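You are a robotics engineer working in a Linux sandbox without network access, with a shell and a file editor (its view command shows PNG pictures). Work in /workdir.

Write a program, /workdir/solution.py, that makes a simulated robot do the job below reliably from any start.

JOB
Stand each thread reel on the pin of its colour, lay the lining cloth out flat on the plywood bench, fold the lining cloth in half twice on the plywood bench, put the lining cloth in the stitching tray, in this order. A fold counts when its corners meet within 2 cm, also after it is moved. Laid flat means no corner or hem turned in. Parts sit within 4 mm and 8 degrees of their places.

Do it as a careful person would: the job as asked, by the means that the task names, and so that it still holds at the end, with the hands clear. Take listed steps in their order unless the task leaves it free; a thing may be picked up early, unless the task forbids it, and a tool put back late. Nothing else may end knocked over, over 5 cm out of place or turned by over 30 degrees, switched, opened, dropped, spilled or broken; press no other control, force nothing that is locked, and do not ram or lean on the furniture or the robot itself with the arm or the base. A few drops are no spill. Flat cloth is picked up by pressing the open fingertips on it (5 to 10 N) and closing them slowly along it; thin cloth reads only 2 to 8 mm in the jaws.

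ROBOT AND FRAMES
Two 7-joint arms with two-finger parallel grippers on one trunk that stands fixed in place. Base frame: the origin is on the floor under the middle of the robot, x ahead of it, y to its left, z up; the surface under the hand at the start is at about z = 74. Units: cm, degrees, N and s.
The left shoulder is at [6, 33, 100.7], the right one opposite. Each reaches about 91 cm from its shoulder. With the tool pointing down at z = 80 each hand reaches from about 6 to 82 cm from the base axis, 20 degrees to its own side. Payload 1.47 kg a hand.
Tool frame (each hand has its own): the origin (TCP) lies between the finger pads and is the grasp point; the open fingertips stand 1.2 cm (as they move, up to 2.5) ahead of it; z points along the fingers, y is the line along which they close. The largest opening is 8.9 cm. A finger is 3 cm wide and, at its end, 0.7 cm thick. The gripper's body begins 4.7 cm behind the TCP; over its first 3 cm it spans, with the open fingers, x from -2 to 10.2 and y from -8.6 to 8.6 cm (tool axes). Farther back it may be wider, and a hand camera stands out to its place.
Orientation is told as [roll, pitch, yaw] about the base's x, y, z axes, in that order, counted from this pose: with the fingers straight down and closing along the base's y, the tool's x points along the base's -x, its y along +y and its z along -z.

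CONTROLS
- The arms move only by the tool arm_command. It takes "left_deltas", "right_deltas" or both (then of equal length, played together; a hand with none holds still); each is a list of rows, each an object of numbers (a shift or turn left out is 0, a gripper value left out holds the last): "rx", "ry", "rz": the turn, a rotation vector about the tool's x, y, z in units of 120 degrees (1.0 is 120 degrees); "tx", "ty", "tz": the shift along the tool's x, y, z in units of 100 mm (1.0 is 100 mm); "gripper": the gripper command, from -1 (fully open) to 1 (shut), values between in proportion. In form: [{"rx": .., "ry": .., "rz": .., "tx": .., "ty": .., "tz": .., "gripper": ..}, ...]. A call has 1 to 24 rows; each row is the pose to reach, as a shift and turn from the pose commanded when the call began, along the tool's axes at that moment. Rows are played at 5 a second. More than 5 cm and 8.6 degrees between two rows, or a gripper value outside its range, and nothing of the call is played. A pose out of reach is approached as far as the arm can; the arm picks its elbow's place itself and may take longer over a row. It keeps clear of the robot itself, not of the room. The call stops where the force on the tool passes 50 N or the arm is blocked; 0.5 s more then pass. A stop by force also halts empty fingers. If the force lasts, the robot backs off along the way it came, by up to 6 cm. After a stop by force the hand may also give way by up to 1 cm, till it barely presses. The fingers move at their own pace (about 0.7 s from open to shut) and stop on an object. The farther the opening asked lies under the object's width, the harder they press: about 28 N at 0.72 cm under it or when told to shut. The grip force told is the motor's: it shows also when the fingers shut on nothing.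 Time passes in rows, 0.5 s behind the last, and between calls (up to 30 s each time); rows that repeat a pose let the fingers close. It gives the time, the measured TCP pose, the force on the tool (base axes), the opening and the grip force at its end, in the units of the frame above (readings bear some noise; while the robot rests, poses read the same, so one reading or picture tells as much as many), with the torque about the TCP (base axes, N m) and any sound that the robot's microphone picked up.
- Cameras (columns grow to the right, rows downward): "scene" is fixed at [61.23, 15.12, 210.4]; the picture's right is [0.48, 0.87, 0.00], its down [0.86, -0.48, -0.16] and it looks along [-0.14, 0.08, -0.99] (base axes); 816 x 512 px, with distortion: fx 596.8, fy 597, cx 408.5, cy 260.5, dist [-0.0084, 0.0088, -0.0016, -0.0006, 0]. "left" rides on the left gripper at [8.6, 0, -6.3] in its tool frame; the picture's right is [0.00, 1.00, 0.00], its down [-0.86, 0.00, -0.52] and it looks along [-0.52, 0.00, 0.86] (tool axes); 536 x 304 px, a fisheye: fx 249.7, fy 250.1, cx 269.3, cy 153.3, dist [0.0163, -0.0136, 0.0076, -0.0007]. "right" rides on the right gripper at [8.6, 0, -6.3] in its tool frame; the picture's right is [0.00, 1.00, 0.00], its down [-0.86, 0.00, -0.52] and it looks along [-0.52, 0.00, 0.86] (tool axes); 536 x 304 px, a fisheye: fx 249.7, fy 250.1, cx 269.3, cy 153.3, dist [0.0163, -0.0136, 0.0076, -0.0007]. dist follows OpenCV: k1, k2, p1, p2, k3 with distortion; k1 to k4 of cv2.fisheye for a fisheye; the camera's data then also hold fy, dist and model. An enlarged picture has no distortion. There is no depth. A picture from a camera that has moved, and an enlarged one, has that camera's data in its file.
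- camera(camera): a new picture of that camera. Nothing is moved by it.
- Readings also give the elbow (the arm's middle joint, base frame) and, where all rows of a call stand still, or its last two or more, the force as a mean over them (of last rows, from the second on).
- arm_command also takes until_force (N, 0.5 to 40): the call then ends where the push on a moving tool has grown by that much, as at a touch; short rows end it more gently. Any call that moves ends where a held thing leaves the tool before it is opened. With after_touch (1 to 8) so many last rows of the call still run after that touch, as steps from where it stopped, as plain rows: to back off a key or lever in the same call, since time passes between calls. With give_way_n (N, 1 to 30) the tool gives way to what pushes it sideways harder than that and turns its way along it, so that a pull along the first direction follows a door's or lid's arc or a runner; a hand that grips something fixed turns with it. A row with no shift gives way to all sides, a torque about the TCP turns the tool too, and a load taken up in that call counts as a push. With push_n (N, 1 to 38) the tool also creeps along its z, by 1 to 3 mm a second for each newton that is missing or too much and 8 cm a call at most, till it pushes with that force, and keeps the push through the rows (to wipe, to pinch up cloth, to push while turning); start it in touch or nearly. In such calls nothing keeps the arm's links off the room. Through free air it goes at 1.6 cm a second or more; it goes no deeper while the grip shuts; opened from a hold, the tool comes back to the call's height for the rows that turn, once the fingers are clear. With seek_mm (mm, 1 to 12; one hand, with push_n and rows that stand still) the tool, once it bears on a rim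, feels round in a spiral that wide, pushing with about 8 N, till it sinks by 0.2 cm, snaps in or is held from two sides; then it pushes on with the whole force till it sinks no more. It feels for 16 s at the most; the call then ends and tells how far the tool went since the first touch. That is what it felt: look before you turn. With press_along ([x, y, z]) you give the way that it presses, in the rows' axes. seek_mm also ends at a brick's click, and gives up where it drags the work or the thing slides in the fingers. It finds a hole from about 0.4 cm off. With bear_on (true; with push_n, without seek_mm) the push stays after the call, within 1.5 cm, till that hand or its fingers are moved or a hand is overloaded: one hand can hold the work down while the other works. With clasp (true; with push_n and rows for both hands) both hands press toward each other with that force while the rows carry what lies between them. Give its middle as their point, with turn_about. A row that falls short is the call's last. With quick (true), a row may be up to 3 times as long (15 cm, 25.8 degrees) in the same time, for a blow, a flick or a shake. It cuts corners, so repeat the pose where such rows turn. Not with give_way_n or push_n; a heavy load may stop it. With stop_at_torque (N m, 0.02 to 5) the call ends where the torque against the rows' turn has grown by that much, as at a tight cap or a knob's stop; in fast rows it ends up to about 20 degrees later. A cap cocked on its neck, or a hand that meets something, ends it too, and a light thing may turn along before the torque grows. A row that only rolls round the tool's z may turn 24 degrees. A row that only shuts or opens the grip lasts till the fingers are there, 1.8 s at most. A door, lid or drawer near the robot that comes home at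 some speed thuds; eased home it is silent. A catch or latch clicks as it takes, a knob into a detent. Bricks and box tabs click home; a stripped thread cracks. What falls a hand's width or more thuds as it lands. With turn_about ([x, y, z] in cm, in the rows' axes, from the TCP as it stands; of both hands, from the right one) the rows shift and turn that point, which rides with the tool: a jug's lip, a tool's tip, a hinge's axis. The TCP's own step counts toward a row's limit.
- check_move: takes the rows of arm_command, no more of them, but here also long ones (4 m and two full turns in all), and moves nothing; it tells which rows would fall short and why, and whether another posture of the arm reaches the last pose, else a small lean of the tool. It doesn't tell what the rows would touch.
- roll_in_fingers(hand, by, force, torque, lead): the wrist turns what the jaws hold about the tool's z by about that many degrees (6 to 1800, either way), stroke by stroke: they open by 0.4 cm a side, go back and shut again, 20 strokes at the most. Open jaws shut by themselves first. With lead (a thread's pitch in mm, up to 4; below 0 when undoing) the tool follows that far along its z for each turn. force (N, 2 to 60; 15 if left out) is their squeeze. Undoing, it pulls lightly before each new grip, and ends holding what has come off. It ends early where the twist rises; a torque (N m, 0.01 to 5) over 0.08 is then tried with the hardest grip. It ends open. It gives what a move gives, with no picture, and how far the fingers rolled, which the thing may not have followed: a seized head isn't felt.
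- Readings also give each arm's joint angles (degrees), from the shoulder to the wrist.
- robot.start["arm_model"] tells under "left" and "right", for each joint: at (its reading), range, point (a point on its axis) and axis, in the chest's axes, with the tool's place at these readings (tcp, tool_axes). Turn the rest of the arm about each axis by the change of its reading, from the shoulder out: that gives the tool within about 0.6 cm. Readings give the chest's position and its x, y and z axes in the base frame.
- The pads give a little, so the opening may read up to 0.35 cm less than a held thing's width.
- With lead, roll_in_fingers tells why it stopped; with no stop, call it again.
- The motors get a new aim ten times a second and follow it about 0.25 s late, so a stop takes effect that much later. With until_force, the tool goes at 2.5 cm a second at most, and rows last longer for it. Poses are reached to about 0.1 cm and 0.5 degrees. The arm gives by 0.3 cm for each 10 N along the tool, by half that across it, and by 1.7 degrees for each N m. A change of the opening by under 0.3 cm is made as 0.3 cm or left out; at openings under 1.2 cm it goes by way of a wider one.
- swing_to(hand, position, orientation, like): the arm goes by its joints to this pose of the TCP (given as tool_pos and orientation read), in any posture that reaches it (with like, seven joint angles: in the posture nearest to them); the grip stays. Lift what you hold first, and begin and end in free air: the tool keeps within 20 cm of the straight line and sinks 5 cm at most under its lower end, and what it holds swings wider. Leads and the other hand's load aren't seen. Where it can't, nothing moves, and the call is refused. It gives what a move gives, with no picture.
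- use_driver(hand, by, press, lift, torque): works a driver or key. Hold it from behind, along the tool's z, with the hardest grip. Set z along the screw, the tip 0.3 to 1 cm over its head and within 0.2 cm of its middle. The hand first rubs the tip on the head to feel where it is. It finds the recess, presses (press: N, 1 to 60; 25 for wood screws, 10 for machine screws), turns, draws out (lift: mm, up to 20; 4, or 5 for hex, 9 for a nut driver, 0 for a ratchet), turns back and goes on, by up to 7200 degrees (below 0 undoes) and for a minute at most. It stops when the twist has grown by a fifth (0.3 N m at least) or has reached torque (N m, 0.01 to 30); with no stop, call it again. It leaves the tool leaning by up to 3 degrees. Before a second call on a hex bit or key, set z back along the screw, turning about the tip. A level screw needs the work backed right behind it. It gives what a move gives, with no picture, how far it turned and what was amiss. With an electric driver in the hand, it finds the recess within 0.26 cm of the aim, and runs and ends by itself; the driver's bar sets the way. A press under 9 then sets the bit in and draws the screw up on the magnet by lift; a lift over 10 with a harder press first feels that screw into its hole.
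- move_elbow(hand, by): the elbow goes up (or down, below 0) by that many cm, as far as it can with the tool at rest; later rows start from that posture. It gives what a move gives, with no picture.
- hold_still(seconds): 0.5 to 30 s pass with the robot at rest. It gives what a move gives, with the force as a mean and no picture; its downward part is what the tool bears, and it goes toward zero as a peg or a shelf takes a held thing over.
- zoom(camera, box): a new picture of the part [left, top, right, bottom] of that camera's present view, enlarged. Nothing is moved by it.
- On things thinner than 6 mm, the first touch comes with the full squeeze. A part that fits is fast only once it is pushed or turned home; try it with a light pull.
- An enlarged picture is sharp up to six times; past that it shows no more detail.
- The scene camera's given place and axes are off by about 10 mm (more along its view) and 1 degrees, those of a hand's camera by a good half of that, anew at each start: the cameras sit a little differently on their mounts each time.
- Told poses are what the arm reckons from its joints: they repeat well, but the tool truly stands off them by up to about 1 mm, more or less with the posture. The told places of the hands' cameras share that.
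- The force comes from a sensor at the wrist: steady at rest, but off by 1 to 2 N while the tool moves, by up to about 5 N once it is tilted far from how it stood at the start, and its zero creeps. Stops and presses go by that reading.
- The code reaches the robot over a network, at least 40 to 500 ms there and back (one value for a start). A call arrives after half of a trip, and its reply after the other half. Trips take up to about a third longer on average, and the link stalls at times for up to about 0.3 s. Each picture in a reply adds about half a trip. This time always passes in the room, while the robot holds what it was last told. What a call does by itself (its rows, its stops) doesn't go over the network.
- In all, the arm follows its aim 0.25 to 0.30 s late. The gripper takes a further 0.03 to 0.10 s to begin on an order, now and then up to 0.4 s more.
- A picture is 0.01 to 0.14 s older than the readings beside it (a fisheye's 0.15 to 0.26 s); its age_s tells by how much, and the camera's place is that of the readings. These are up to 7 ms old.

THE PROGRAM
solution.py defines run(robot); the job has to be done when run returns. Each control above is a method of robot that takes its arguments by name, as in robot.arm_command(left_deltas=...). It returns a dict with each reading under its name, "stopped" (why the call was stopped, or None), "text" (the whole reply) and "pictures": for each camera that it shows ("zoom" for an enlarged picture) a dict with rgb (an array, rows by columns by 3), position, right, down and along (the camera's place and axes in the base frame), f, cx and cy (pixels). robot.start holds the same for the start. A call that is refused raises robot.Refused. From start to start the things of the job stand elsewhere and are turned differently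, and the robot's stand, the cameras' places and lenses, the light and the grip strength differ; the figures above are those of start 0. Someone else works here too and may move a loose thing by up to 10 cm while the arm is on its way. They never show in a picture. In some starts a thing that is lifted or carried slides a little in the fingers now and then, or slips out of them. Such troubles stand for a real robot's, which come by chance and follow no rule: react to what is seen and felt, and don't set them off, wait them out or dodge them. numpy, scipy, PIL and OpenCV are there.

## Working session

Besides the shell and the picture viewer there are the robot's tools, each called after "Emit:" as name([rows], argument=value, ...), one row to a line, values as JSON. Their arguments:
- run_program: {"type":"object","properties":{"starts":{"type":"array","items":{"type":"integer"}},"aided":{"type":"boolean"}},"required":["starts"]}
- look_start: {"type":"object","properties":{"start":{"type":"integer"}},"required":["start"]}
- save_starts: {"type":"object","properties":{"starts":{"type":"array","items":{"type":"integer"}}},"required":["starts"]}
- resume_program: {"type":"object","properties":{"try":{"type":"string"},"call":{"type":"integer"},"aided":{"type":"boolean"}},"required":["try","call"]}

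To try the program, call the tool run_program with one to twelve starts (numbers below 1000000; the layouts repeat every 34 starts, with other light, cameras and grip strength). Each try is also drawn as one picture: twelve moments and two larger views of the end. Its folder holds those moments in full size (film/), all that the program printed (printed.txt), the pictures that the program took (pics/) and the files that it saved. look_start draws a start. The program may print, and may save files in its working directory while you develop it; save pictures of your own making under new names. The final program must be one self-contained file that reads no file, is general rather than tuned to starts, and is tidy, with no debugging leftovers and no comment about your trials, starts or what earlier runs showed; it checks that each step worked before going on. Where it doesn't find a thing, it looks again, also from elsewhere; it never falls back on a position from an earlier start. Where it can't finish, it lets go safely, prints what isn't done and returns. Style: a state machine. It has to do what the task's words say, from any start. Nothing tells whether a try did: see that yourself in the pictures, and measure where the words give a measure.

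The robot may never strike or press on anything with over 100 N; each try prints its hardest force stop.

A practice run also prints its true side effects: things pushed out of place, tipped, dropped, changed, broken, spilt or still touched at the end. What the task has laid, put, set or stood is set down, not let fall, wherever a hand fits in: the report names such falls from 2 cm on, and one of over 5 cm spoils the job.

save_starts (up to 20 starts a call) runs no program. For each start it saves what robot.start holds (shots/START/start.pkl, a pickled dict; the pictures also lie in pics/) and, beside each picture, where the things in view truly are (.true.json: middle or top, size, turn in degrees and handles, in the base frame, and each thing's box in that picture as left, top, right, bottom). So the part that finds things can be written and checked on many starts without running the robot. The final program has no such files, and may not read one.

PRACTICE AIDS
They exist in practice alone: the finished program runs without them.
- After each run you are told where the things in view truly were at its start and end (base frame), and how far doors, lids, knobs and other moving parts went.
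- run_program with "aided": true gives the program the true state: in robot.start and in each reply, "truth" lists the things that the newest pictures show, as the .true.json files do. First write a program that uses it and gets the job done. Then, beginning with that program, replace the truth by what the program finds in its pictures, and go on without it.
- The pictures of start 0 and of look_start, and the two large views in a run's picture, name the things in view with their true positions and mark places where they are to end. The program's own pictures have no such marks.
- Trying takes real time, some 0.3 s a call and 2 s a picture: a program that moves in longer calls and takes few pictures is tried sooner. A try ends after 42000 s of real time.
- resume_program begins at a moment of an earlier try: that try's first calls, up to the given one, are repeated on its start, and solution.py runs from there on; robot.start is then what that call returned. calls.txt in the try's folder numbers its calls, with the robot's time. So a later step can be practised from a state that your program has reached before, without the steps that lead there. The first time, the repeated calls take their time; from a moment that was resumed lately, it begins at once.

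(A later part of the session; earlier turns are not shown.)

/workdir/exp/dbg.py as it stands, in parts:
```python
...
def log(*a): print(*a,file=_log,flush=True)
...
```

Emit:
run_program(starts=[1,2,3,6,7,10,12,13,16,20,22,33], aided=true)

```text
start 1: the program ran to its end; ended at 533 s after 271 calls; force stops 1, the hardest at 73 N; side effects: none; picture: runs/008_start1/film.png
truly, at the start (base frame, cm): stitching tray middle [49.8, -31.4, 76.7], turned 142.0 degrees; thread reel middle [60.0, 44.4, 76.8], turned 102.0 degrees; thread reel middle [37.0, 21.7, 76.8], turned 14.0 degrees; thread reel middle [39.5, 40.7, 77.7], turned -90.0 degrees; thread reel middle [45.7, 40.7, 77.7], turned -90.0 degrees; thread reel middle [28.6, 26.9, 76.8], turned -53.0 degrees; lining cloth middle [42.3, 7.8, 76.5], its own corners [[47.6, 14.5, 75.9], [52.7, 5.0, 77.3], [40.4, -3.3, 74.1], [28.0, 16.1, 74.1]], 26% lying open; plywood bench top [59.5, 0.7, 74.0], turned -90.0 degrees; stitching tray top [51.9, -28.6, 74.5], turned 142.0 degrees; reel board middle [39.5, 40.7, 74.4], turned -90.0 degrees
truly, at the end (base frame, cm): stitching tray middle [49.7, -31.8, 76.7], turned 141.0 degrees; thread reel middle [36.2, -40.0, 78.8], turned 22.0 degrees; thread reel middle [40.5, -43.2, 78.8], turned -69.0 degrees; thread reel middle [47.2, -49.5, 77.6], turned 143.0 degrees; thread reel middle [32.1, -36.6, 78.8], turned 169.0 degrees; thread reel middle [44.6, -46.7, 78.8], turned -134.0 degrees; lining cloth middle [51.3, -29.7, 75.8], its own corners [[51.9, -17.2, 74.7], [49.0, -39.6, 76.4], [49.8, -15.6, 76.5], [50.1, -16.6, 74.7]], 23% lying open; plywood bench top [59.5, 0.7, 74.0], turned -90.0 degrees; stitching tray top [51.8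, -29.0, 74.5], turned 141.0 degrees; reel board middle [39.5, 40.7, 74.4], turned -90.0 degrees

start 2: the program ran to its end; ended at 928 s after 497 calls; force stops 0; side effects: lining is still touched; picture: runs/008_start2/film.png
truly, at the start (base frame, cm): stitching tray middle [63.2, -34.2, 76.7], turned -149.0 degrees; thread reel middle [64.3, 15.7, 76.8], turned 73.0 degrees; thread reel middle [58.1, 17.5, 76.8], turned -144.0 degrees; thread reel middle [45.5, 34.2, 77.7], turned -97.0 degrees; thread reel middle [51.6, 33.4, 77.7], turned -97.0 degrees; thread reel middle [53.7, 48.8, 76.8], turned -70.0 degrees; lining cloth middle [48.6, 7.0, 76.3], its own corners [[53.9, 9.9, 74.1], [57.2, -1.1, 75.0], [39.8, -0.8, 74.0], [42.4, 18.3, 74.1]], 25% lying open; plywood bench top [64.5, -4.3, 74.0], turned -90.0 degrees; stitching tray top [61.4, -31.2, 74.5], turned -149.0 degrees; reel board middle [45.5, 34.2, 74.4], turned -97.0 degrees
truly, at the end (base frame, cm): stitching tray middle [63.5, -33.8, 76.7], turned -148.0 degrees; thread reel middle [66.8, -49.1, 78.8], turned 8.0 degrees; thread reel middle [49.6, -13.5, 75.4], turned -97.0 degrees; thread reel middle [80.4, -40.6, 78.8], turned -152.0 degrees; thread reel middle [62.1, -52.1, 78.8], turned -145.0 degrees; thread reel middle [75.9, -43.5, 78.8], turned 164.0 degrees; lining cloth middle [51.0, 8.7, 79.3], its own corners [[50.0, 29.6, 75.0], [52.0, 29.4, 75.0], [57.4, -12.8, 74.5], [52.9, -11.4, 74.1]], 24% lying open; plywood bench top [64.5, -4.3, 74.0], turned -90.0 degrees; stitching tray top [61.7, -30.8, 74.5], turned -148.0 degrees; reel board middle [45.5, 34.2, 74.4], turned -97.0 degrees
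WATCHDOG

start 3: the program ran to its end; ended at 624 s after 280 calls; force stops 0; side effects: lining is still touched; picture: runs/008_start3/film.png
truly, at the start (base frame, cm): stitching tray middle [56.2, -29.0, 76.7], turned 22.0 degrees; thread reel middle [29.5, 23.7, 76.8], turned 135.0 degrees; thread reel middle [64.6, 22.4, 76.8], turned -96.0 degrees; thread reel middle [39.1, 39.3, 77.7], turned -90.0 degrees; thread reel middle [45.3, 39.3, 77.7], turned -90.0 degrees; thread reel middle [36.3, 47.6, 76.8], turned -124.0 degrees; lining cloth middle [44.7, 10.7, 76.1], its own corners [[48.8, 16.4, 74.1], [55.4, 6.2, 74.1], [41.4, 0.8, 74.4], [31.6, 22.2, 74.1]], 30% lying open; plywood bench top [59.5, 0.7, 74.0], turned -90.0 degrees; stitching tray top [57.5, -32.2, 74.5], turned 22.0 degrees; reel board middle [39.1, 39.3, 74.4], turned -90.0 degrees
truly, at the end (base frame, cm): stitching tray middle [56.5, -30.1, 76.7], turned 18.0 degrees; thread reel middle [57.3, -14.4, 78.8], turned 40.0 degrees; thread reel middle [52.1, -16.1, 78.8], turned -109.0 degrees; thread reel middle [41.9, -19.3, 78.8], turned -116.0 degrees; thread reel middle [62.3, -12.9, 78.8], turned -150.0 degrees; thread reel middle [47.0, -17.8, 78.8], turned -168.0 degrees; lining cloth middle [47.6, 12.6, 74.3], its own corners [[64.0, 32.3, 75.9], [64.7, -4.0, 75.8], [32.3, -6.0, 76.1], [31.5, 29.7, 74.2]], 83% lying open; plywood bench top [59.5, 0.7, 74.0], turned -90.0 degrees; stitching tray top [57.6, -33.4, 74.5], turned 18.0 degrees; reel board middle [39.1, 39.3, 74.4], turned -90.0 degrees
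WATCHDOG

start 6: the program ran to its end; ended at 908 s after 469 calls; force stops 0; side effects: none; picture: runs/008_start6/film.png
truly, at the start (base frame, cm): stitching tray middle [41.4, -35.4, 76.7], turned -172.0 degrees; thread reel middle [61.2, 23.2, 76.8], turned -102.0 degrees; thread reel middle [52.4, 27.7, 76.8], turned -162.0 degrees; thread reel middle [37.9, 41.6, 77.7], turned -85.0 degrees; thread reel middle [44.1, 42.1, 77.7], turned -85.0 degrees; thread reel middle [45.0, 23.8, 76.8], turned 101.0 degrees; lining cloth middle [40.9, 5.5, 76.2], its own corners [[45.0, 9.3, 74.0], [49.2, -7.5, 74.1], [37.7, -7.0, 74.1], [30.3, 13.6, 74.1]], 30% lying open; plywood bench top [59.5, 0.7, 74.0], turned -90.0 degrees; stitching tray top [40.9, -32.0, 74.5], turned -172.0 degrees; reel board middle [37.9, 41.6, 74.4], turned -85.0 degrees
truly, at the end (base frame, cm): stitching tray middle [41.8, -35.0, 76.7], turned -173.0 degrees; thread reel middle [38.4, -50.3, 78.8], turned -150.0 degrees; thread reel middle [43.7, -49.5, 78.8], turned 12.0 degrees; thread reel middle [59.6, -0.8, 75.4], turned -70.0 degrees; thread reel middle [33.0, -50.9, 78.8], turned -139.0 degrees; thread reel middle [49.0, -48.8, 78.8], turned 24.0 degrees; lining cloth middle [50.1, 11.8, 74.3], its own corners [[71.1, 30.3, 75.2], [70.8, -4.3, 74.1], [29.2, -6.7, 75.4], [28.6, 29.2, 74.1]], 96% lying open; plywood bench top [59.5, 0.7, 74.0], turned -90.0 degrees; stitching tray top [41.3, -31.5, 74.5], turned -173.0 degrees; reel board middle [37.9, 41.6, 74.4], turned -85.0 degrees
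WATCHDOG

start 7: the program ran to its end; ended at 959 s after 561 calls; force stops 0; side effects: none; picture: runs/008_start7/film.png
truly, at the start (base frame, cm): stitching tray middle [50.9, -32.0, 76.7], turned -96.0 degrees; thread reel middle [53.3, 10.6, 76.8], turned -10.0 degrees; thread reel middle [49.4, 16.3, 76.8], turned 171.0 degrees; thread reel middle [39.7, 31.9, 77.7], turned -94.0 degrees; thread reel middle [45.9, 31.5, 77.7], turned -94.0 degrees; thread reel middle [33.1, 11.2, 76.8], turned 82.0 degrees; lining cloth middle [45.4, -3.4, 76.1], its own corners [[51.3, 2.8, 74.1], [56.0, -7.7, 74.1], [42.2, -14.9, 74.1], [33.3, 7.3, 74.1]], 28% lying open; plywood bench top [59.5, -9.3, 74.0], turned -90.0 degrees; stitching tray top [47.4, -31.7, 74.5], turned -96.0 degrees; reel board middle [39.7, 31.9, 74.4], turned -94.0 degrees
truly, at the end (base frame, cm): stitching tray middle [54.0, -31.7, 76.7], turned -95.0 degrees; thread reel middle [38.7, 14.7, 81.0], turned -14.0 degrees; thread reel middle [38.5, 14.5, 76.8], turned 168.0 degrees; thread reel middle [69.5, -22.4, 78.8], turned -118.0 degrees; thread reel middle [67.6, -43.8, 78.8], turned -166.0 degrees; thread reel middle [69.0, -27.6, 78.8], turned 63.0 degrees; lining cloth middle [45.4, -3.3, 76.1], its own corners [[51.3, 2.8, 74.1], [56.0, -7.7, 74.1], [42.2, -14.9, 74.1], [33.3, 7.3, 74.1]], 28% lying open; plywood bench top [59.5, -9.3, 74.0], turned -90.0 degrees; stitching tray top [50.5, -31.4, 74.5], turned -95.0 degrees; reel board middle [39.7, 31.9, 74.4], turned -94.0 degrees
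WATCHDOG

start 10: the program ran to its end; ended at 927 s after 500 calls; force stops 0; side effects: none; picture: runs/008_start10/film.png
truly, at the start (base frame, cm): stitching tray middle [53.4, -29.0, 76.7], turned -71.0 degrees; thread reel middle [32.6, 40.7, 77.7], turned -40.0 degrees; thread reel middle [65.8, 20.1, 76.8], turned 164.0 degrees; thread reel middle [40.7, 43.2, 77.7], turned -100.0 degrees; thread reel middle [46.8, 42.1, 77.7], turned -100.0 degrees; thread reel middle [50.6, 25.6, 76.8], turned -79.0 degrees; lining cloth middle [45.4, 6.7, 76.1], its own corners [[51.3, 12.8, 74.1], [56.0, 2.3, 74.1], [42.2, -4.9, 74.1], [33.3, 17.3, 74.1]], 28% lying open; plywood bench top [59.5, 0.7, 74.0], turned -90.0 degrees; stitching tray top [50.1, -30.1, 74.5], turned -71.0 degrees; reel board middle [40.7, 43.2, 74.4], turned -100.0 degrees
truly, at the end (base frame, cm): stitching tray middle [53.3, -29.0, 76.7], turned -71.0 degrees; thread reel middle [68.9, -29.2, 78.8], turned -122.0 degrees; thread reel middle [67.3, -24.2, 78.8], turned 130.0 degrees; thread reel middle [63.7, -13.9, 78.8], turned -154.0 degrees; thread reel middle [70.8, -34.3, 78.8], turned -178.0 degrees; thread reel middle [65.5, -19.0, 78.8], turned -179.0 degrees; lining cloth middle [62.7, 4.4, 74.4], its own corners [[73.8, -4.0, 74.1], [73.2, -1.8, 74.4], [72.9, -2.4, 74.1], [71.4, -3.9, 74.9]], 26% lying open; plywood bench top [59.5, 0.7, 74.0], turned -90.0 degrees; stitching tray top [50.0, -30.1, 74.5], turned -71.0 degrees
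WATCHDOG

start 12: the program ran to its end; ended at 739 s after 350 calls; force stops 0; side effects: lining is still touched; picture: runs/008_start12/film.png
truly, at the start (base frame, cm): stitching tray middle [72.5, -31.7, 76.7], turned 169.0 degrees; thread reel middle [52.7, 17.9, 76.8], turned 156.0 degrees; thread reel middle [46.8, 21.6, 76.8], turned 67.0 degrees; thread reel middle [42.5, 38.3, 77.7], turned -102.0 degrees; thread reel middle [48.5, 37.0, 77.7], turned -102.0 degrees; thread reel middle [36.3, 42.1, 77.7], turned -136.0 degrees; lining cloth middle [50.1, -1.8, 76.1], its own corners [[54.4, 3.2, 74.1], [59.9, -4.1, 77.0], [45.2, -12.0, 74.0], [39.7, 7.4, 74.1]], 28% lying open; plywood bench top [64.5, -4.2, 74.0], turned -90.0 degrees; stitching tray top [73.2, -28.3, 74.5], turned 169.0 degrees; reel board middle [42.5, 38.3, 74.4], turned -102.0 degrees
truly, at the end (base frame, cm): stitching tray middle [72.5, -31.7, 76.7], turned 169.0 degrees; thread reel middle [64.5, -45.0, 78.8], turned 96.0 degrees; thread reel middle [39.2, 17.7, 75.4], turned 116.0 degrees; thread reel middle [59.1, -44.0, 78.8], turned -172.0 degrees; thread reel middle [75.1, -47.2, 78.8], turned 100.0 degrees; lining cloth middle [55.5, 13.0, 106.2], its own corners [[56.8, -3.5, 122.0], [55.6, -1.2, 89.8], [52.2, 29.3, 87.3], [56.2, 19.8, 115.1]], 13% lying open; plywood bench top [64.5, -4.2, 74.0], turned -90.0 degrees; stitching tray top [73.1, -28.2, 74.5], turned 169.0 degrees
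WATCHDOG

start 13: the program ran to its end; ended at 915 s after 491 calls; force stops 1, the hardest at 50 N; side effects: none; picture: runs/008_start13/film.png
truly, at the start (base frame, cm): stitching tray middle [56.1, -23.8, 76.7], turned -84.0 degrees; thread reel middle [45.4, 55.4, 76.8], turned -98.0 degrees; thread reel middle [53.4, 29.1, 76.8], turned -127.0 degrees; thread reel middle [46.7, 44.2, 77.7], turned -91.0 degrees; thread reel middle [52.9, 44.1, 77.7], turned -91.0 degrees; thread reel middle [33.0, 28.0, 76.8], turned 43.0 degrees; lining cloth middle [50.4, 11.6, 76.1], its own corners [[56.4, 17.8, 74.1], [61.0, 7.3, 74.1], [47.2, 0.1, 74.1], [38.3, 22.3, 74.1]], 28% lying open; plywood bench top [64.5, 5.7, 74.0], turned -90.0 degrees; stitching tray top [52.7, -24.1, 74.5], turned -84.0 degrees; reel board middle [46.7, 44.2, 74.4], turned -91.0 degrees
truly, at the end (base frame, cm): stitching tray middle [56.2, -23.8, 76.7], turned -84.0 degrees; thread reel middle [71.3, -27.7, 78.8], turned 126.0 degrees; thread reel middle [70.8, -22.4, 78.8], turned -171.0 degrees; thread reel middle [69.8, -11.7, 78.8], turned -144.0 degrees; thread reel middle [71.8, -33.1, 78.8], turned 141.0 degrees; thread reel middle [70.2, -17.0, 78.8], turned 36.0 degrees; lining cloth middle [47.0, 9.6, 74.4], its own corners [[29.8, 31.1, 76.6], [48.7, 3.3, 74.1], [59.4, -11.1, 78.2], [70.4, 21.1, 74.1]], 72% lying open; plywood bench top [64.5, 5.7, 74.0], turned -90.0 degrees; stitching tray top [52.7, -24.1, 74.5], turned -84.0 degrees; reel board middle [46.7, 44.2, 74.4], turned -91.0 degrees
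WATCHDOG

start 16: the program ran to its end; ended at 714 s after 365 calls; force stops 0; side effects: lining is still touched; picture: runs/008_start16/film.png
truly, at the start (base frame, cm): stitching tray middle [60.2, -31.7, 76.7], turned 52.0 degrees; thread reel middle [30.5, 18.9, 76.8], turned 131.0 degrees; thread reel middle [52.1, 28.1, 76.8], turned -127.0 degrees; thread reel middle [45.3, 37.1, 77.7], turned -93.0 degrees; thread reel middle [51.5, 36.8, 77.7], turned -93.0 degrees; thread reel middle [56.7, 16.7, 76.8], turned 38.0 degrees; lining cloth middle [45.2, 1.7, 76.5], its own corners [[49.3, 5.8, 74.1], [55.1, -4.2, 74.1], [38.0, -8.0, 74.1], [39.7, 13.0, 74.1]], 26% lying open; plywood bench top [64.5, -4.3, 74.0], turned -90.0 degrees; stitching tray top [63.0, -33.8, 74.5], turned 52.0 degrees; reel board middle [45.3, 37.1, 74.4], turned -93.0 degrees
truly, at the end (base frame, cm): stitching tray middle [61.1, -31.3, 76.7], turned 52.0 degrees; thread reel middle [52.8, -18.1, 78.8], turned 65.0 degrees; thread reel middle [49.5, -22.4, 78.8], turned 149.0 degrees; thread reel middle [43.0, -30.8, 78.8], turned 157.0 degrees; thread reel middle [56.2, -13.8, 78.8], turned -143.0 degrees; thread reel middle [46.3, -26.5, 78.8], turned -46.0 degrees; lining cloth middle [34.8, 10.0, 75.3], its own corners [[43.8, -3.8, 75.8], [30.7, 26.4, 78.7], [29.3, 29.0, 76.6], [41.2, -1.6, 74.5]], 30% lying open; plywood bench top [64.5, -4.3, 74.0], turned -90.0 degrees; stitching tray top [63.9, -33.5, 74.5], turned 52.0 degrees; reel board middle [46.2, 36.9, 74.4], turned -91.0 degrees
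WATCHDOG

start 20: the program ran to its end; ended at 875 s after 376 calls; force stops 0; side effects: lining is still touched; picture: runs/008_start20/film.png
truly, at the start (base frame, cm): stitching tray middle [53.5, -31.5, 76.7], turned -107.0 degrees; thread reel middle [48.2, 25.4, 76.8], turned 66.0 degrees; thread reel middle [65.4, 40.9, 76.8], turned 28.0 degrees; thread reel middle [46.1, 39.0, 77.7], turned -103.0 degrees; thread reel middle [52.1, 37.6, 77.7], turned -103.0 degrees; thread reel middle [55.7, 26.3, 76.8], turned 60.0 degrees; lining cloth middle [50.4, 6.6, 76.1], its own corners [[56.4, 12.8, 74.1], [61.0, 2.3, 74.1], [47.2, -4.9, 74.1], [38.3, 17.3, 74.1]], 28% lying open; plywood bench top [64.5, 0.7, 74.0], turned -90.0 degrees; stitching tray top [50.1, -30.4, 74.5], turned -107.0 degrees; reel board middle [46.1, 39.0, 74.4], turned -103.0 degrees
truly, at the end (base frame, cm): stitching tray middle [53.5, -31.5, 76.7], turned -107.0 degrees; thread reel middle [66.0, -41.1, 78.8], turned 65.0 degrees; thread reel middle [67.6, -35.9, 78.8], turned -5.0 degrees; thread reel middle [70.7, -25.6, 78.8], turned 51.0 degrees; thread reel middle [64.4, -46.2, 78.8], turned -173.0 degrees; thread reel middle [69.2, -30.7, 78.8], turned 13.0 degrees; lining cloth middle [53.2, 21.5, 74.2], its own corners [[73.6, 27.5, 74.1], [38.1, 33.1, 74.1], [38.6, 36.0, 75.5], [72.0, 26.9, 75.5]], 51% lying open; plywood bench top [64.5, 0.7, 74.0], turned -90.0 degrees; stitching tray top [50.1, -30.4, 74.5], turned -107.0 degrees; reel board middle [46.1, 39.0, 74.4], turned -103.0 degrees
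WATCHDOG

start 22: the program ran to its end; ended at 590 s after 242 calls; force stops 0; side effects: none; picture: runs/008_start22/film.png
truly, at the start (base frame, cm): stitching tray middle [53.8, -37.4, 76.7], turned -69.0 degrees; thread reel middle [33.3, 44.3, 76.8], turned 19.0 degrees; thread reel middle [43.1, 45.4, 76.8], turned 151.0 degrees; thread reel middle [43.1, 33.2, 77.7], turned -85.0 degrees; thread reel middle [49.3, 33.7, 77.7], turned -85.0 degrees; thread reel middle [40.0, 23.2, 76.8], turned 30.0 degrees; lining cloth middle [48.4, 7.2, 76.6], its own corners [[52.5, 12.0, 74.1], [59.0, 1.9, 74.9], [43.2, -0.6, 74.1], [41.2, 17.0, 74.1]], 23% lying open; plywood bench top [64.5, -4.3, 74.0], turned -90.0 degrees; stitching tray top [50.5, -38.7, 74.5], turned -69.0 degrees; reel board middle [43.1, 33.2, 74.4], turned -85.0 degrees
truly, at the end (base frame, cm): stitching tray middle [53.7, -37.2, 76.7], turned -68.0 degrees; thread reel middle [69.4, -36.7, 78.8], turned -127.0 degrees; thread reel middle [67.5, -31.8, 78.8], turned -85.0 degrees; thread reel middle [63.6, -21.7, 78.8], turned -129.0 degrees; thread reel middle [71.4, -41.9, 78.8], turned -134.0 degrees; thread reel middle [65.5, -26.8, 78.8], turned -66.0 degrees; lining cloth middle [42.0, 4.7, 74.6], its own corners [[42.4, 28.8, 77.3], [45.1, 20.2, 74.1], [41.6, -20.7, 75.5], [60.1, -8.8, 74.7]], 54% lying open; plywood bench top [64.5, -4.3, 74.0], turned -90.0 degrees; stitching tray top [50.5, -38.4, 74.5], turned -68.0 degrees; reel board middle [43.1, 33.2, 74.4], turned -85.0 degrees
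WATCHDOG

start 33: the program ran to its end; ended at 1154 s after 633 calls; force stops 0; side effects: none; picture: runs/008_start33/film.png
truly, at the start (base frame, cm): stitching tray middle [59.1, -24.3, 76.7], turned -105.0 degrees; thread reel middle [55.9, 34.4, 76.8], turned 70.0 degrees; thread reel middle [50.3, 24.8, 76.8], turned 132.0 degrees; thread reel middle [43.2, 47.3, 77.7], turned -92.0 degrees; thread reel middle [49.4, 47.1, 77.7], turned -92.0 degrees; thread reel middle [37.8, 49.0, 77.7], turned -62.0 degrees; lining cloth middle [48.5, 7.5, 76.4], its own corners [[52.5, 12.1, 74.1], [59.2, 2.1, 74.1], [46.4, 1.8, 74.1], [38.9, 18.9, 74.1]], 23% lying open; plywood bench top [64.5, 5.7, 74.0], turned -90.0 degrees; stitching tray top [55.7, -23.4, 74.5], turned -105.0 degrees; reel board middle [43.2, 47.3, 74.4], turned -92.0 degrees
truly, at the end (base frame, cm): stitching tray middle [58.6, -23.6, 76.7], turned -105.0 degrees; thread reel middle [71.5, -32.6, 78.8], turned 22.0 degrees; thread reel middle [72.9, -27.3, 78.8], turned 80.0 degrees; thread reel middle [75.6, -16.9, 78.8], turned -104.0 degrees; thread reel middle [70.0, -37.7, 78.8], turned -121.0 degrees; thread reel middle [74.3, -22.3, 78.8], turned -94.0 degrees; lining cloth middle [48.5, 7.5, 76.4], its own corners [[52.5, 12.1, 74.1], [59.2, 2.1, 74.1], [46.4, 1.8, 74.1], [38.9, 18.9, 74.1]], 23% lying open; plywood bench top [64.5, 5.7, 74.0], turned -90.0 degrees; stitching tray top [55.2, -22.7, 74.5], turned -105.0 degrees; reel board middle [43.2, 47.3, 74.4], turned -92.0 degrees
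WATCHDOG
```

```bash
cd /workdir; cat > dev/seq.py <<'EOF'
import sys,re,glob
for d in sorted(glob.glob(f'/workdir/runs/{sys.argv[1]}_start*'),key=lambda d:int(d.split('start')[-1])):
    if len(sys.argv)>2 and d.split('start')[-1] not in sys.argv[2:]: continue
    o=[];n='0';t=''
    for l in open(d+'/log.txt'):
        m=re.match(r'  #(\d+)(?: \[([\d.]+)s real (\d+))?',l)
        if m:
            n=m.group(1)
            if m.group(2): t=f'{float(m.group(2)):.0f}s/{m.group(3)}'
        if l.startswith('STATE'):
            w=l.split(); s=w[1]
            if s in('choose_reel','plan_reel','look_at_cloth','lay_cloth'): continue
            if s=='take_reel': o.append(f'| {w[2][:3]}:{w[3][0]}{w[4]}#{n}')
            elif s=='begin_cloth': o.append(f'\n   CLOTH#{n}[{t}]')
            else: o.append(s.replace('_reel','').replace('_cloth',''))
        elif l.startswith('SETBACK'): o.append(f'!#{n}({l[8:].strip()[-34:]})')
        elif l.startswith(('CRASH','WATCHDOG')): o.append(l.strip()[:10])
        elif l.startswith('  LOOK'):
            m=re.search(r'area (\d+).*uneven ([\d.]+) folds (\w+).*?(?:\(([\d.]+),|None$)',l); o.append(f'<#{n} a{m.group(1)} u{m.group(2)} f{m.group(3)[0]} o{m.group(4)}>')
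    print(d.split('/')[-1],' '.join(o)[:2600],f'[{t}]\n')
EOF
python dev/seq.py 008
```

```text
008_start1 survey | pin:l0#19 set_down | pin:r0#29 pin !#36(anded pose is now the measured one) recover find right !#55(line, as far along as the tool got) recover find right !#73(line, as far along as the tool got) recover find right !#91(line, as far along as the tool got) recover | bla:r0#93 pin | whi:r0#107 pin | blu:l30#118 pin | yel:l15#132 pin find right shift !#157( hand can take the lying pink reel) recover find right shift !#169( hand can take the lying pink reel) recover checks 
   CLOTH#173[304s/963] <#176 a385 u10.2 fN o0.26> lift !#181(anded pose is now the measured one) recover <#189 a423 u6.9 fN o0.28> lift <#203 a1487 u1.9 fN o0.93> lift <#218 a1574 u1.2 f0 o0.99> fold <#238 a791 u1.2 f1 o0.49> fold <#259 a412 u1.3 f2 o0.26> carry <#271 a359 u1.8 f2 o0.23> [533s/2438]

008_start2 survey | pin:r30#20 pin | bla:l42#34 set_down | bla:r30#47 pin | whi:r15#59 !#64(anded pose is now the measured one) recover find right !#83(line, as far along as the tool got) recover find right set_down find !#116( found no way there; nothing moved) recover find !#130( found no way there; nothing moved) recover find !#143( found no way there; nothing moved) recover | blu:r15#145 pin | yel:r30#161 pin find find right shift !#188(hand can take the lying white reel) recover find right shift !#202(hand can take the lying white reel) recover checks find !#261( found no way there; nothing moved) recover find !#324( found no way there; nothing moved) recover find !#378( found no way there; nothing moved) recover find find !#400( found no way there; nothing moved) recover find | bla:r30#416 !#422(k reel is no longer where it stood) recover find !#426(no clear way for the right arm) recover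 checks checks 
   CLOTH#438[778s/2266] <#441 a379 u6.8 fN o0.25> lift <#455 a1080 u1.1 fN o0.67> lift <#469 a1589 u1.0 f0 o0.98> fold <#489 a768 u2.9 fN o0.49> lift WATCHDOG [928s/3317]

008_start3 survey | yel:l0#19 pin find | blu:r0#36 pin | whi:l0#49 pin | bla:l0#61 !#66(e black reel is not in the fingers) recover find !#80(no clear way for the left arm) recover find | bla:l0#109 pin | pin:l0#122 pin find checks find checks 
   CLOTH#149[304s/1042] <#152 a464 u9.8 fN o0.3> lift <#166 a1549 u1.9 fN o0.96> lift <#180 a1594 u1.2 f0 o0.98> fold <#200 a821 u0.5 f1 o0.51> fold <#220 a423 u1.0 f2 o0.26> carry <#232 a476 u6.4 fN o0.31> lift <#244 a465 u9.0 fN o0.3> lift <#260 a1063 u10.9 fN o0.65> lift <#274 a1438 u0.7 fN o0.88> lift WATCHDOG [624s/3318]

008_start6 survey | pin:l0#19 set_down | pin:r0#29 !#34(k reel is no longer where it stood) recover find | pin:r0#42 !#47(k reel is no longer where it stood) recover find | bla:r0#55 pin find | whi:r15#70 pin !#78(anded pose is now the measured one) recover find right shift !#96(anded pose is now the measured one) recover find right set_down find | whi:r0#149 pin | blu:r30#164 pin | yel:r54#176 pin | pin:r0#191 !#195(k reel is no longer where it stood) recover find | pin:r0#203 !#208(k reel is no longer where it stood) recover find checks find right !#239(e white reel is not in the fingers) recover find find find !#312( found no way there; nothing moved) recover find !#327( found no way there; nothing moved) recover find !#342( found no way there; nothing moved) recover find !#357( found no way there; nothing moved) recover find checks find checks 
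   CLOTH#427[789s/2382] <#430 a461 u6.1 fN o0.3> lift <#444 a824 u5.8 fN o0.52> lift <#458 a1535 u1.2 fN o0.95> lift WATCHDOG [908s/3326]

008_start7 survey | pin:l30#19 pin | bla:r15#30 pin find !#62(no clear way for the left arm) recover find !#89(no clear way for the left arm) recover find !#116(no clear way for the left arm) recover find !#143(no clear way for the left arm) recover find | whi:r15#152 !#158(e reel is no longer where it stood) recover find !#169( found no way there; nothing moved) recover find !#179( found no way there; nothing moved) recover find !#189( found no way there; nothing moved) recover find !#199( found no way there; nothing moved) recover | blu:r15#201 pin find_pins pin !#212(anded pose is now the measured one) recover find | blu:r15#229 !#232(e reel is no longer where it stood) recover find | blu:r15#246 !#249(e reel is no longer where it stood) recover | yel:r30#251 pin | bla:r15#264 pin find_pins pin !#279(black reel has not gone on its pin) recover set_down | bla:r15#286 pin !#297(black reel has not gone on its pin) recover set_down | bla:r15#304 pin !#315(black reel has not gone on its pin) recover set_down | bla:r15#322 pin !#333(black reel has not gone on its pin) recover set_down find right !#381(e white reel is not in the fingers) recover find right !#401(e white reel is not in the fingers) recover find right !#422(e white reel is not in the fingers) recover find right !#445(e white reel is not in the fingers) recover | blu:r15#448 | blu:r15#454 pin find right shift !#485(he blue reel is not in the fingers) recover find right !#505(he blue reel is not in the fingers) recover find right shift checks find | pin:r0#548 !#552(k reel is no longer where it stood) recover find WATCHDOG [958s/3307]

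008_start10 survey | yel:r42#19 pin | blu:l0#34 set_down | blu:r15#45 pin | whi:r30#58 pin | bla:r15#70 pin | pin:l15#83 pin checks find !#139( found no way there; nothing moved) recover find !#180( found no way there; nothing moved) recover find !#221( found no way there; nothing moved) recover find !#262( found no way there; nothing moved) recover find !#303( found no way there; nothing moved) recover find !#344( found no way there; nothing moved) recover find !#385( found no way there; nothing moved) recover find !#426( found no way there; nothing moved) recover checks 
   CLOTH#432[750s/2137] <#435 a428 u8.7 fN o0.28> lift <#449 a1555 u1.8 fN o0.95> lift <#464 a1580 u1.3 f0 o0.97> fold <#484 a796 u1.1 f1 o0.49> fold WATCHDOG [927s/3301]

008_start12 survey | pin:l0#19 !#24(anded pose is now the measured one) recover find | pin:l0#31 !#36(anded pose is now the measured one) recover find | pin:l0#45 set_down | bla:l0#55 set_down | bla:r30#65 pin | whi:r15#80 !#83(e reel is no longer where it stood) recover find !#95( found no way there; nothing moved) recover find !#105( found no way there; nothing moved) recover find !#119( found no way there; nothing moved) recover find !#129( found no way there; nothing moved) recover | blu:r0#131 pin | yel:r30#145 pin | pin:r30#157 pin find | whi:r15#196 pin !#204(anded pose is now the measured one) recover find right set_down find !#239( found no way there; nothing moved) recover find !#251( found no way there; nothing moved) recover checks 
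   CLOTH#257[481s/1427] <#260 a430 u7.4 fN o0.28> lift <#274 a953 u5.9 fN o0.6> lift <#288 a1556 u1.2 f0 o0.96> fold <#308 a736 u1.4 f1 o0.47> fold <#328 a354 u0.8 f2 o0.23> carry lift <#343 a1099 u6.2 fN o0.68> lift WATCHDOG [739s/3326]

008_start13 survey | pin:l15#19 pin | bla:r15#30 pin | whi:r30#44 | whi:r30#48 pin | blu:l0#59 set_down | blu:r15#70 pin | yel:l0#82 set_down | yel:r15#93 pin checks find !#154(no clear way for the left arm) recover find !#201(no clear way for the left arm) recover find right shift !#254(hand can take the lying white reel) recover find !#300(no clear way for the left arm) recover find !#347(no clear way for the left arm) recover find !#394(no clear way for the left arm) recover checks 
   CLOTH#400[697s/2002] <#403 a430 u8.1 fN o0.28> lift <#417 a1579 u0.9 f0 o0.96> fold !#427(anded pose is now the measured one) recover <#436 a1570 u1.2 f0 o0.97> fold <#458 a786 u0.6 f1 o0.5> fold !#465(anded pose is now the measured one) recover <#473 a774 u2.8 fN o0.49> lift <#490 a1141 u2.1 fN o0.72> lift WATCHDOG [915s/3314]

008_start16 survey | yel:l0#21 pin | blu:l0#32 pin | whi:l0#45 pin | bla:l15#56 pin | pin:l15#67 pin find find checks find find | bla:r30#235 !#240(k reel is no longer where it stood) recover find !#242(no clear way for the right arm) recover find !#244(no clear way for the right arm) recover find !#246(no clear way for the right arm) recover find !#248(no clear way for the right arm) recover find !#250(no clear way for the right arm) recover find !#252(no clear way for the right arm) recover find !#254(no clear way for the right arm) recover find !#256(no clear way for the right arm) recover find !#258(no clear way for the right arm) recover checks 
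   CLOTH#264[455s/1526] <#267 a399 u7.8 fN o0.26> lift <#281 a1564 u3.1 fN o0.95> lift <#296 a1620 u1.3 fN o1.0> lift <#311 a1624 u1.3 f0 o0.99> fold <#331 a794 u0.5 f1 o0.5> fold lift <#346 a546 u7.4 fN o0.35> lift <#360 a554 u7.5 fN o0.35> lift WATCHDOG [714s/3338]

008_start20 survey | pin:r30#19 !#25(anded pose is now the measured one) recover find | pin:r30#34 pin !#42(anded pose is now the measured one) recover find right shift find right set_down find | bla:r15#92 pin | whi:l0#103 set_down | whi:r0#114 pin | blu:r15#126 pin | yel:r42#137 pin | pin:r15#150 pin checks find right shift !#202(hand can take the lying white reel) recover find checks 
   CLOTH#289[617s/1803] <#292 a429 u9.0 fN o0.28> lift <#306 a1520 u3.3 fN o0.94> lift <#320 a1611 u1.4 fN o0.98> lift <#334 a1615 u1.4 fN o0.99> lift <#349 a1606 u1.2 f0 o0.99> fold <#369 a804 u0.7 f1 o0.5> fold WATCHDOG [874s/3306]

008_start22 survey | yel:r30#19 pin | blu:l0#32 set_down | blu:r15#43 pin | whi:l15#55 !#59(e reel is no longer where it stood) recover find | whi:l15#68 set_down | whi:r0#80 pin | bla:r0#92 pin | pin:l30#103 pin checks 
   CLOTH#122[251s/863] <#125 a342 u8.4 fN o0.23> lift <#139 a1325 u3.4 fN o0.81> lift <#157 a1473 u1.9 fN o0.91> lift <#172 a1467 u1.6 fN o0.91> lift <#188 a1531 u1.1 fN o0.94> lift <#203 a1570 u0.5 fN o0.97> lift <#217 a1505 u1.0 fN o0.93> lift !#223(anded pose is now the measured one) recover <#231 a592 u8.2 fN o0.39> lift WATCHDOG [590s/3302]

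008_start33 survey | pin:l42#21 pin | bla:l0#32 set_down !#39(anded pose is now the measured one) recover find right !#56(anded pose is now the measured one) recover find right shift find right set_down find | bla:r15#111 | whi:r15#116 pin | blu:r42#129 pin find | yel:l0#161 !#167(anded pose is now the measured one) recover find right !#184(anded pose is now the measured one) recover find right set_down find right set_down find | yel:r15#236 pin find | bla:r30#279 pin find find checks find !#431(no clear way for the left arm) recover find !#506(no clear way for the left arm) recover find right shift !#571(hand can take the lying white reel) recover find right shift !#611(hand can take the lying white reel) recover find WATCHDOG [1153s/3300]
```

```bash
cd /workdir/runs; grep -h SETBACK 008_*/log.txt | sed 's/row [0-9]*//; s/[0-9.]\+/N/g' | sort | uniq -c | sort -rn | cut -c1-330; for s in 1 2 6 7 12 13 20 22 33; do grep -B3 -H "SETBACK stopped" 008_start$s/log.txt | grep -E "#[0-9]+ \[" | cut -c1-200 | sed 's/log.txt-//; s/real.*\] arm_c//'; done
```

```text
     29 SETBACK it found no way there; nothing moved
     12 SETBACK no clear way for the left arm
     10 SETBACK no clear way for the right arm
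      6 SETBACK stopped in  (left hand): the held thing left the tool; the commanded pose is now the measured one
      6 SETBACK stopped (right hand): the held thing left the tool; the commanded pose is now the measured one
      6 SETBACK no hand can take the lying white reel
      5 SETBACK the white reel is not in the fingers
      5 SETBACK the pink reel is no longer where it stood
      4 SETBACK the black reel has not gone on its pin
      4 SETBACK stopped in  (right hand): the held thing left the tool; the commanded pose is now the measured one
      3 SETBACK the white reel is no longer where it stood
      3 SETBACK stopped in  (right hand): the force on the tool changed by as much as was asked; the commanded pose now lies on the row's line, as far along as the tool got
      2 SETBACK the blue reel is not in the fingers
      2 SETBACK the blue reel is no longer where it stood
      2 SETBACK the black reel is no longer where it stood
      2 SETBACK no hand can take the lying pink reel
      1 SETBACK the black reel is not in the fingers
      1 SETBACK stopped in  (left hand): the force on the tool passed its limit at N N (the readings are from after the stop); the commanded pose is now the measured one
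      1 SETBACK stopped in  (left hand): the force on the tool changed by as much as was asked; the commanded pose now lies on the row's line, as far along as the tool got
      1 SETBACK stopped (left hand): the held thing left the tool; the commanded pose is now the measured one
008_start1/  #36 [65.5s real 201 cpu 10] swing  R [ 48.28 -48.42  90.93] h-20 l[0. 0.] w0.0 F[ 0.1 -0.4  0.2] dq 47 off 8.2
008_start1/  #54 [90.3s   R [ 48.44 -47.35  82.39] h55 l[-26. -37.] w4.77 F[0.7 0.5 0.7]
008_start1/  #55 [92.2s  {'until_force': 8} R [ 48.5  -47.22  80.49] h55 l[-26. -37.] w4.77 F[1.3 1.6 1.1]
008_start1/  #72 [115.2s   R [ 48.45 -47.28  82.5 ] h55 l[-26. -38.] w4.77 F[0.8 0.1 0.6]
008_start1/  #73 [117.1s  {'until_force': 8} R [ 48.47 -47.23  80.48] h55 l[-26. -38.] w4.77 F[1.3 1.4 1.5]
008_start1/  #90 [139.8s   R [ 48.3  -47.36  82.31] h55 l[-26. -37.] w4.77 F[0.7 0.1 0.5]
008_start1/  #91 [141.7s  {'until_force': 8} R [ 48.37 -47.3   80.53] h55 l[-26. -37.] w4.77 F[1.7 1.7 1.3]
008_start1/  #181 [320.1s   L [31.33 14.69 76.9 ] h90 l[ -1. -14.] w0.55 F[-1.5  0.1  5. ] R [35.57 -2.3  76.63] h-79 l[0. 0.] w0.44 F[0.2 0.3 1. ]
008_start2/  #63 [122.0s  {'until_force': 8} R [58.06 17.41 79.59] h44 l[11. 11.] w4.81 F[0.1 0.3 0.1]
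008_start2/  #64 [124.3s   R [58.05 17.63 91.1 ] h44 l[11. 10.] w0.0 F[ 0.   0.  -0.2]
008_start2/  #82 [156.6s   L [54.77 23.57 81.15] h-63 l[ 20. -40.] w4.77 F[ 0.3  0.1 -0.7]
008_start2/  #83 [158.8s  {'until_force': 8} L [54.84 23.59 78.5 ] h-63 l[ 20. -40.] w4.77 F[-0.1 -0.2  0.6]
008_start6/  #77 [153.5s real 452 cpu 15] swing  R [ 66.13 -17.19  96.62] h15 l[15.  3.] w2.89 F[ 0.4 -0.4 -0.6] dq 55 off 0.8
008_start6/  #78 [155.2s real 457 cpu 15] swing  R [ 55.16 -40.02  95.38] h-8 l[16. -2.] w0.0 F[ 0.3 -4.3  1.1] dq 31 off 24.2
008_start6/  #95 [189.2s   R [ 61.6  -36.86  91.04] h-149 l[ 0. -0.] w5.61 F[ 0.2 -0.1 -0.2]
008_start6/  #96 [191.3s real 556 cpu 16] swing  R [54.5   8.06 91.14] h-53 l[-1.  0.] w0.0 F[-0.6  1.5 -1.4] dq 52 off 22.6
008_start7/  #212 [322.3s real 974 cpu 30] swing  R [ 62.16 -37.43  91.42] h-8 l[15. -2.] w0.0 F[-0.9 -1.7 -0.3] dq 61 off 3.9
008_start12/  #23 [46.5s  {'until_force': 8} L [42.51 38.47 80.45] h8 l[-0. -0.] w4.81 F[ 0.1  0.  -0.1]
008_start12/  #24 [48.9s   L [42.45 38.24 91.01] h9 l[-0.  0.] w0.0 F[ 0.   0.2 -0.2]
008_start12/  #35 [66.1s  {'until_force': 8} L [41.65 37.32 80.47] h7 l[-0. -0.] w4.83 F[ 0.1  0.2 -0.1]
008_start12/  #36 [68.6s   L [41.63 37.38 91.  ] h7 l[ 0. -0.] w0.0 F[ 0.4  0.  -0.4]
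008_start12/  #204 [385.5s real 1142 cpu 27] swing  R [ 68.11 -38.18  91.02] h-4 l[15. -1.] w0.0 F[ 0.8 -6.1  1.3] dq 61 off 7.6
008_start13/  #427 [768.4s   R [66.6  -2.48 78.64] h90 l[-0. 14.] w0.0 F[-0.3  0.1 -0.2]
008_start13/  #465 [842.7s   L [47.02 -2.24 78.66] h-3 l[-14.   1.] w0.35 F[-0.3 -0.5  0.1] R [28.86 -0.95 78.7 ] h177 l[14. -1.] w0.0 F[0.1 0.  0. ]
008_start20/  #24 [51.7s  {'until_force': 8} R [46.09 39.14 80.56] h61 l[15. 26.] w4.76 F[-0.5 -0.6  0.7]
008_start20/  #25 [54.3s   R [46.28 39.11 91.05] h61 l[15. 26.] w0.0 F[-0.3 -0.6  0.6]
008_start20/  #42 [93.0s real 274 cpu 10] swing  R [ 66.78 -26.09  91.  ] h7 l[30.  3.] w0.0 F[-0.1 -0.4  0.7] dq 83 off 0.7
008_start22/  #223 [530.6s   L [ 46.8   12.13 113.77] h-66 l[ 3. -1.] w0.04 F[-0.8  0.   0. ] R [ 57.72 -12.37 113.84] h-25 l[5. 3.] w0.24 F[-0.6 -0.1  0.2]
008_start33/  #39 [75.5s real 240 cpu 10] swing  L [46.97 26.05 91.63] h-10 l[-1.  0.] w0.0 F[ -2.1 -11.4  -1.3] dq 34 off 44.7
008_start33/  #55 [103.6s  {'until_force': 8} L [43.85 37.51 77.12] h120 l[ 18. -30.] w4.83 F[ 0.  -0.2  0. ]
008_start33/  #56 [106.0s   L [43.72 37.43 91.08] h120 l[ 18. -30.] w0.0 F[ 0.   0.  -0.2]
008_start33/  #166 [307.9s  {'until_force': 8} L [49.48 47.02 80.5 ] h18 l[-0.  0.] w4.76 F[ 0.1 -0.2 -0.1]
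008_start33/  #167 [310.0s   L [49.5  46.84 90.91] h18 l[ 0. -0.] w0.0 F[ 0.2 -0.3 -0.8]
008_start33/  #183 [338.8s  {'until_force': 8} L [52.19 53.67 78.58] h-48 l[-2.  3.] w4.79 F[ 0.6 -0.5 -0.3]
008_start33/  #184 [340.6s   L [52.24 53.62 86.42] h-48 l[-2.  3.] w0.0 F[ 0.2 -0.6  0.1]
```

```bash
cd /workdir/runs; sed -n '/#19 /,/#54 /p' 008_start12/log.txt | cut -c1-230 | sed 's/real [0-9]* cpu//' | head -90; grep -n "GRIP\|def grip_and_lift" -A0 007_start0/solution.py | head -20
```

```text
  #19 camera scene
CAM scene [ 0.08  0.36 -1.36 -0.82  0.75  0.3  -0.46]
CAM left [ 0.01 -0.17 -0.81  0.01 -0.37  1.08  0.  ]
CAM right [-0.19 -0.04 -0.31 -0.    0.57 -0.06 -0.02]
PLACE [ 25.  -62.5] Frame(centre=array([ 72.55, -31.61]), yaw=np.float64(169.42987887032527)) Frame(centre=array([43., 38.]), yaw=np.float64(168.0)) {'black': array([36.37, 42.05, 80.49]), 'blue': array([52.7 , 17.88, 79.6 ]), 'pi
STATE choose_reel None None None None
STATE plan_reel pink None None None
STATE take_reel pink left 0 [ 44.  -22.5  79.6]
  #20 [41.3s  8] swing  L [42.49 38.31 91.05] h8 l[-0.  0.] w8.88 F[0.5 0.  0.1] dq 21 off 0.5
  #21 [43.2s  8] arm_c  L [42.35 38.27 84.98] h8 l[ 0. -0.] w4.81 F[ 0.1  0.1 -0.3]
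  #22 camera left
  #23 [46.5s  8] arm_c {'until_force': 8} L [42.51 38.47 80.45] h8 l[-0. -0.] w4.81 F[ 0.1  0.  -0.1]
  #24 [48.9s  8] arm_c  L [42.45 38.24 91.01] h9 l[-0.  0.] w0.0 F[ 0.   0.2 -0.2]
        stopped in row 7 (left hand): the held thing left the tool; the commanded pose is now the measured one
SETBACK stopped in row 7 (left hand): the held thing left the tool; the commanded pose is now the measured one
STATE recover_reel pink left 0 [ 44.  -22.5  79.6]
  #25 [52.8s  8] arm_c  L [42.44 38.24 91.02] h9 l[-0.  0.] w8.88 F[ 0.   0.3 -0.3]
  #26 [54.0s  8] arm_c  L [42.44 38.24 91.02] h9 l[-0.  0.] w8.88 F[ 0.   0.3 -0.4]
  #27 [55.1s  8] arm_c  R [ 21.02 -58.97 101.  ] h-45 l[0. 0.] w8.88 F[ 0.1 -0.3 -0.3]
  TRUTH [(52.7, 17.9, 76.8, 0), (46.8, 21.6, 76.8, 0), (41.8, 37.3, 77.7, 0), (48.5, 37.0, 77.7, 0), (36.3, 42.1, 77.7, 0)]
STATE choose_reel pink left 0 [ 44.  -22.5  79.6]
STATE find_reel pink left 0 [ 44.  -22.5  79.6]
  #28 [56.6s  8] swing  L [42.41 38.25 99.24] h8 l[12.  2.] w8.88 F[ 0.   0.2 -0.3] dq 15 off 0.3
  #29 camera left
  #30 [58.8s  8] swing  L [42.22 37.37 90.66] h7 l[ 0. -0.] w8.88 F[ 0.4  0.  -0.4] dq 14 off 0.4
  #31 camera left
  LYING None [41.68 37.39 80.5 ]
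  TRUTH [(52.7, 17.9, 76.8, 0), (46.8, 21.6, 76.8, 0), (41.8, 37.3, 77.7, 0), (48.5, 37.0, 77.7, 0), (36.3, 42.1, 77.7, 0)]
STATE choose_reel pink left 0 [ 44.  -22.5  79.6]
STATE plan_reel pink left 0 [ 44.  -22.5  79.6]
STATE take_reel pink left 0 [ 44.  -22.5  79.6]
  #32 [61.4s  9] swing  L [41.65 37.4  91.02] h7 l[ 0. -0.] w8.88 F[ 0.2  0.2 -0.3] dq 2 off 0.5
  #33 [62.7s  9] arm_c  L [41.71 37.44 85.02] h7 l[-0.  0.] w4.83 F[ 0.3  0.3 -0.1]
  #34 camera left
  #35 [66.1s  9] arm_c {'until_force': 8} L [41.65 37.32 80.47] h7 l[-0. -0.] w4.83 F[ 0.1  0.2 -0.1]
  #36 [68.6s  9] arm_c  L [41.63 37.38 91.  ] h7 l[ 0. -0.] w0.0 F[ 0.4  0.  -0.4]
        stopped in row 7 (left hand): the held thing left the tool; the commanded pose is now the measured one
SETBACK stopped in row 7 (left hand): the held thing left the tool; the commanded pose is now the measured one
STATE recover_reel pink left 0 [ 44.  -22.5  79.6]
  #37 [72.3s  9] arm_c  L [41.65 37.38 91.02] h7 l[ 0. -0.] w8.88 F[ 0.  -0.1 -0.4]
  #38 [73.5s  9] arm_c  L [41.65 37.38 91.02] h7 l[ 0. -0.] w8.88 F[ 0.1  0.  -0.4]
  #39 [74.7s  9] arm_c  R [ 21.02 -58.98 101.  ] h-45 l[0. 0.] w8.88 F[ 0.  -0.4 -0.1]
  TRUTH [(52.7, 17.9, 76.8, 0), (46.8, 21.6, 76.8, 0), (43.4, 37.1, 77.7, 0), (48.5, 37.0, 77.7, 0), (36.3, 42.1, 77.7, 0)]
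STATE choose_reel pink left 0 [ 44.  -22.5  79.6]
STATE find_reel pink left 0 [ 44.  -22.5  79.6]
  #40 [76.2s  9] swing  L [41.6  37.4  99.27] h7 l[12.  1.] w8.88 F[ 0.  -0.1 -0.4] dq 15 off 0.2
  #41 camera left
  #42 [78.7s  10] swing  L [43.97 37.18 90.63] h6 l[-0.  0.] w8.88 F[0.  0.  0.2] dq 20 off 0.5
  #43 camera left
  #44 [82.0s  10] swing  L [43.5  36.5  90.71] h-74 l[ 0. -0.] w8.88 F[ 0.2  0.  -0.4] dq 78 off 2.7
  #45 camera left
  LYING None [43.42 37.13 80.5 ]
  TRUTH [(52.7, 17.9, 76.8, 0), (46.8, 21.6, 76.8, 0), (43.4, 37.1, 77.7, 0), (48.5, 37.0, 77.7, 0), (36.3, 42.1, 77.7, 0)]
STATE choose_reel pink left 0 [ 44.  -22.5  79.6]
STATE plan_reel pink left 0 [ 44.  -22.5  79.6]
STATE take_reel pink left 0 [ 44.  -22.5  79.6]
  #46 [85.9s  10] swing  L [43.45 37.15 91.02] h6 l[0. 0.] w8.88 F[ 0.1  0.1 -0.4] dq 78 off 1.2
  #47 [87.2s  10] arm_c  L [43.41 37.09 84.99] h6 l[0. 0.] w4.83 F[ 0.  -0.1 -0.3]
  #48 camera left
  #49 [90.6s  10] arm_c {'until_force': 8} L [43.37 37.11 80.48] h6 l[-0. -0.] w4.83 F[ 0.3  0.1 -0.3]
  #50 [93.0s  10] arm_c  L [43.37 37.21 91.09] h7 l[-0. -0.] w2.97 F[ 0.2  0.3 -0.4]
  TRUTH [(52.7, 17.9, 76.8, 0), (46.8, 21.6, 76.8, 0), (43.5, 37.2, 88.3, 0), (48.5, 37.0, 77.7, 0), (36.3, 42.1, 77.7, 0)]
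STATE set_reel_down pink left 0 [ 44.  -22.5  79.6]
  #51 [96.6s  11] swing  L [ 44.02 -22.4   90.94] h-56 l[-0. -0.] w2.97 F[ 0.1  0.  -0.8] dq 81 off 1.0
  #52 [98.9s  11] arm_c  L [ 44.01 -22.63  82.25] h-56 l[-0. -0.] w2.97 F[ 0.1  0.1 -0.6]
  #53 [101.6s  11] arm_c {'until_force': 3} L [ 44.01 -22.56  79.66] h-56 l[-0. -0.] w2.97 F[0.2 0.  0.1]
        stopped in row 9 (left hand): the force on the tool changed by as much as was asked; the commanded pose now lies on the row's line, as far along as the tool got
  #54 [104.0s  11] arm_c  L [ 44.01 -22.45  90.93] h-56 l[-0. -0.] w4.76 F[ 0.4  0.3 -0.7]
912:REEL_OPENING, RELEASE_OPENING, GRIP_DEPTH = 5.0, 3.9, 0.0
913:GRIP_TILTS = (0, 15, 30, 42, 54)
--
966:            grip = Pose.tilted(top - GRIP_DEPTH * UP, outward + turn, tilt)
--
990:        grips = [(hand, tilt) for tilt in GRIP_TILTS for hand in HANDS]
--
1030:        grip = planned.to(place.reels[self.colour] - GRIP_DEPTH * UP)
```

```bash
cd /workdir/runs; sed -n '/def grip_and_lift/,/def pin_reel/p' 007_start0/solution.py | head -70; for d in 007_* 008_*; do echo $d $(head -3000 $d/log.txt | grep -c "SETBACK.*held thing left") $(head -3000 $d/log.txt | grep -c "STATE take_reel") $(grep -m1 -o 'finger_force": [1-9][0-9.]*' $d/joints.jsonl); done
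```

```text
007_start0 0 5 finger_force": 27.7
007_start14 1 10 finger_force": 28.2
007_start17 0 6 finger_force": 27.7
007_start23 0 6 finger_force": 28.0
007_start25 0 0
007_start26 1 5 finger_force": 27.5
007_start29 0 6 finger_force": 23.8
007_start30 0 5 finger_force": 28.0
007_start31 0 6 finger_force": 23.0
007_start4 0 6 finger_force": 28.3
007_start8 0 4 finger_force": 27.9
007_start9 0 5 finger_force": 28.3
008_start1 1 6 finger_force": 27.9
008_start10 0 6 finger_force": 27.9
008_start12 3 10 finger_force": 22.3
008_start13 2 8 finger_force": 25.2
008_start16 0 6 finger_force": 21.7
008_start2 1 7 finger_force": 21.3
008_start20 2 8 finger_force": 15.9
008_start22 1 8 finger_force": 26.7
008_start3 0 6 finger_force": 23.1
008_start33 4 8 finger_force": 28.5
008_start6 2 10 finger_force": 27.9
008_start7 1 14 finger_force": 19.7
```

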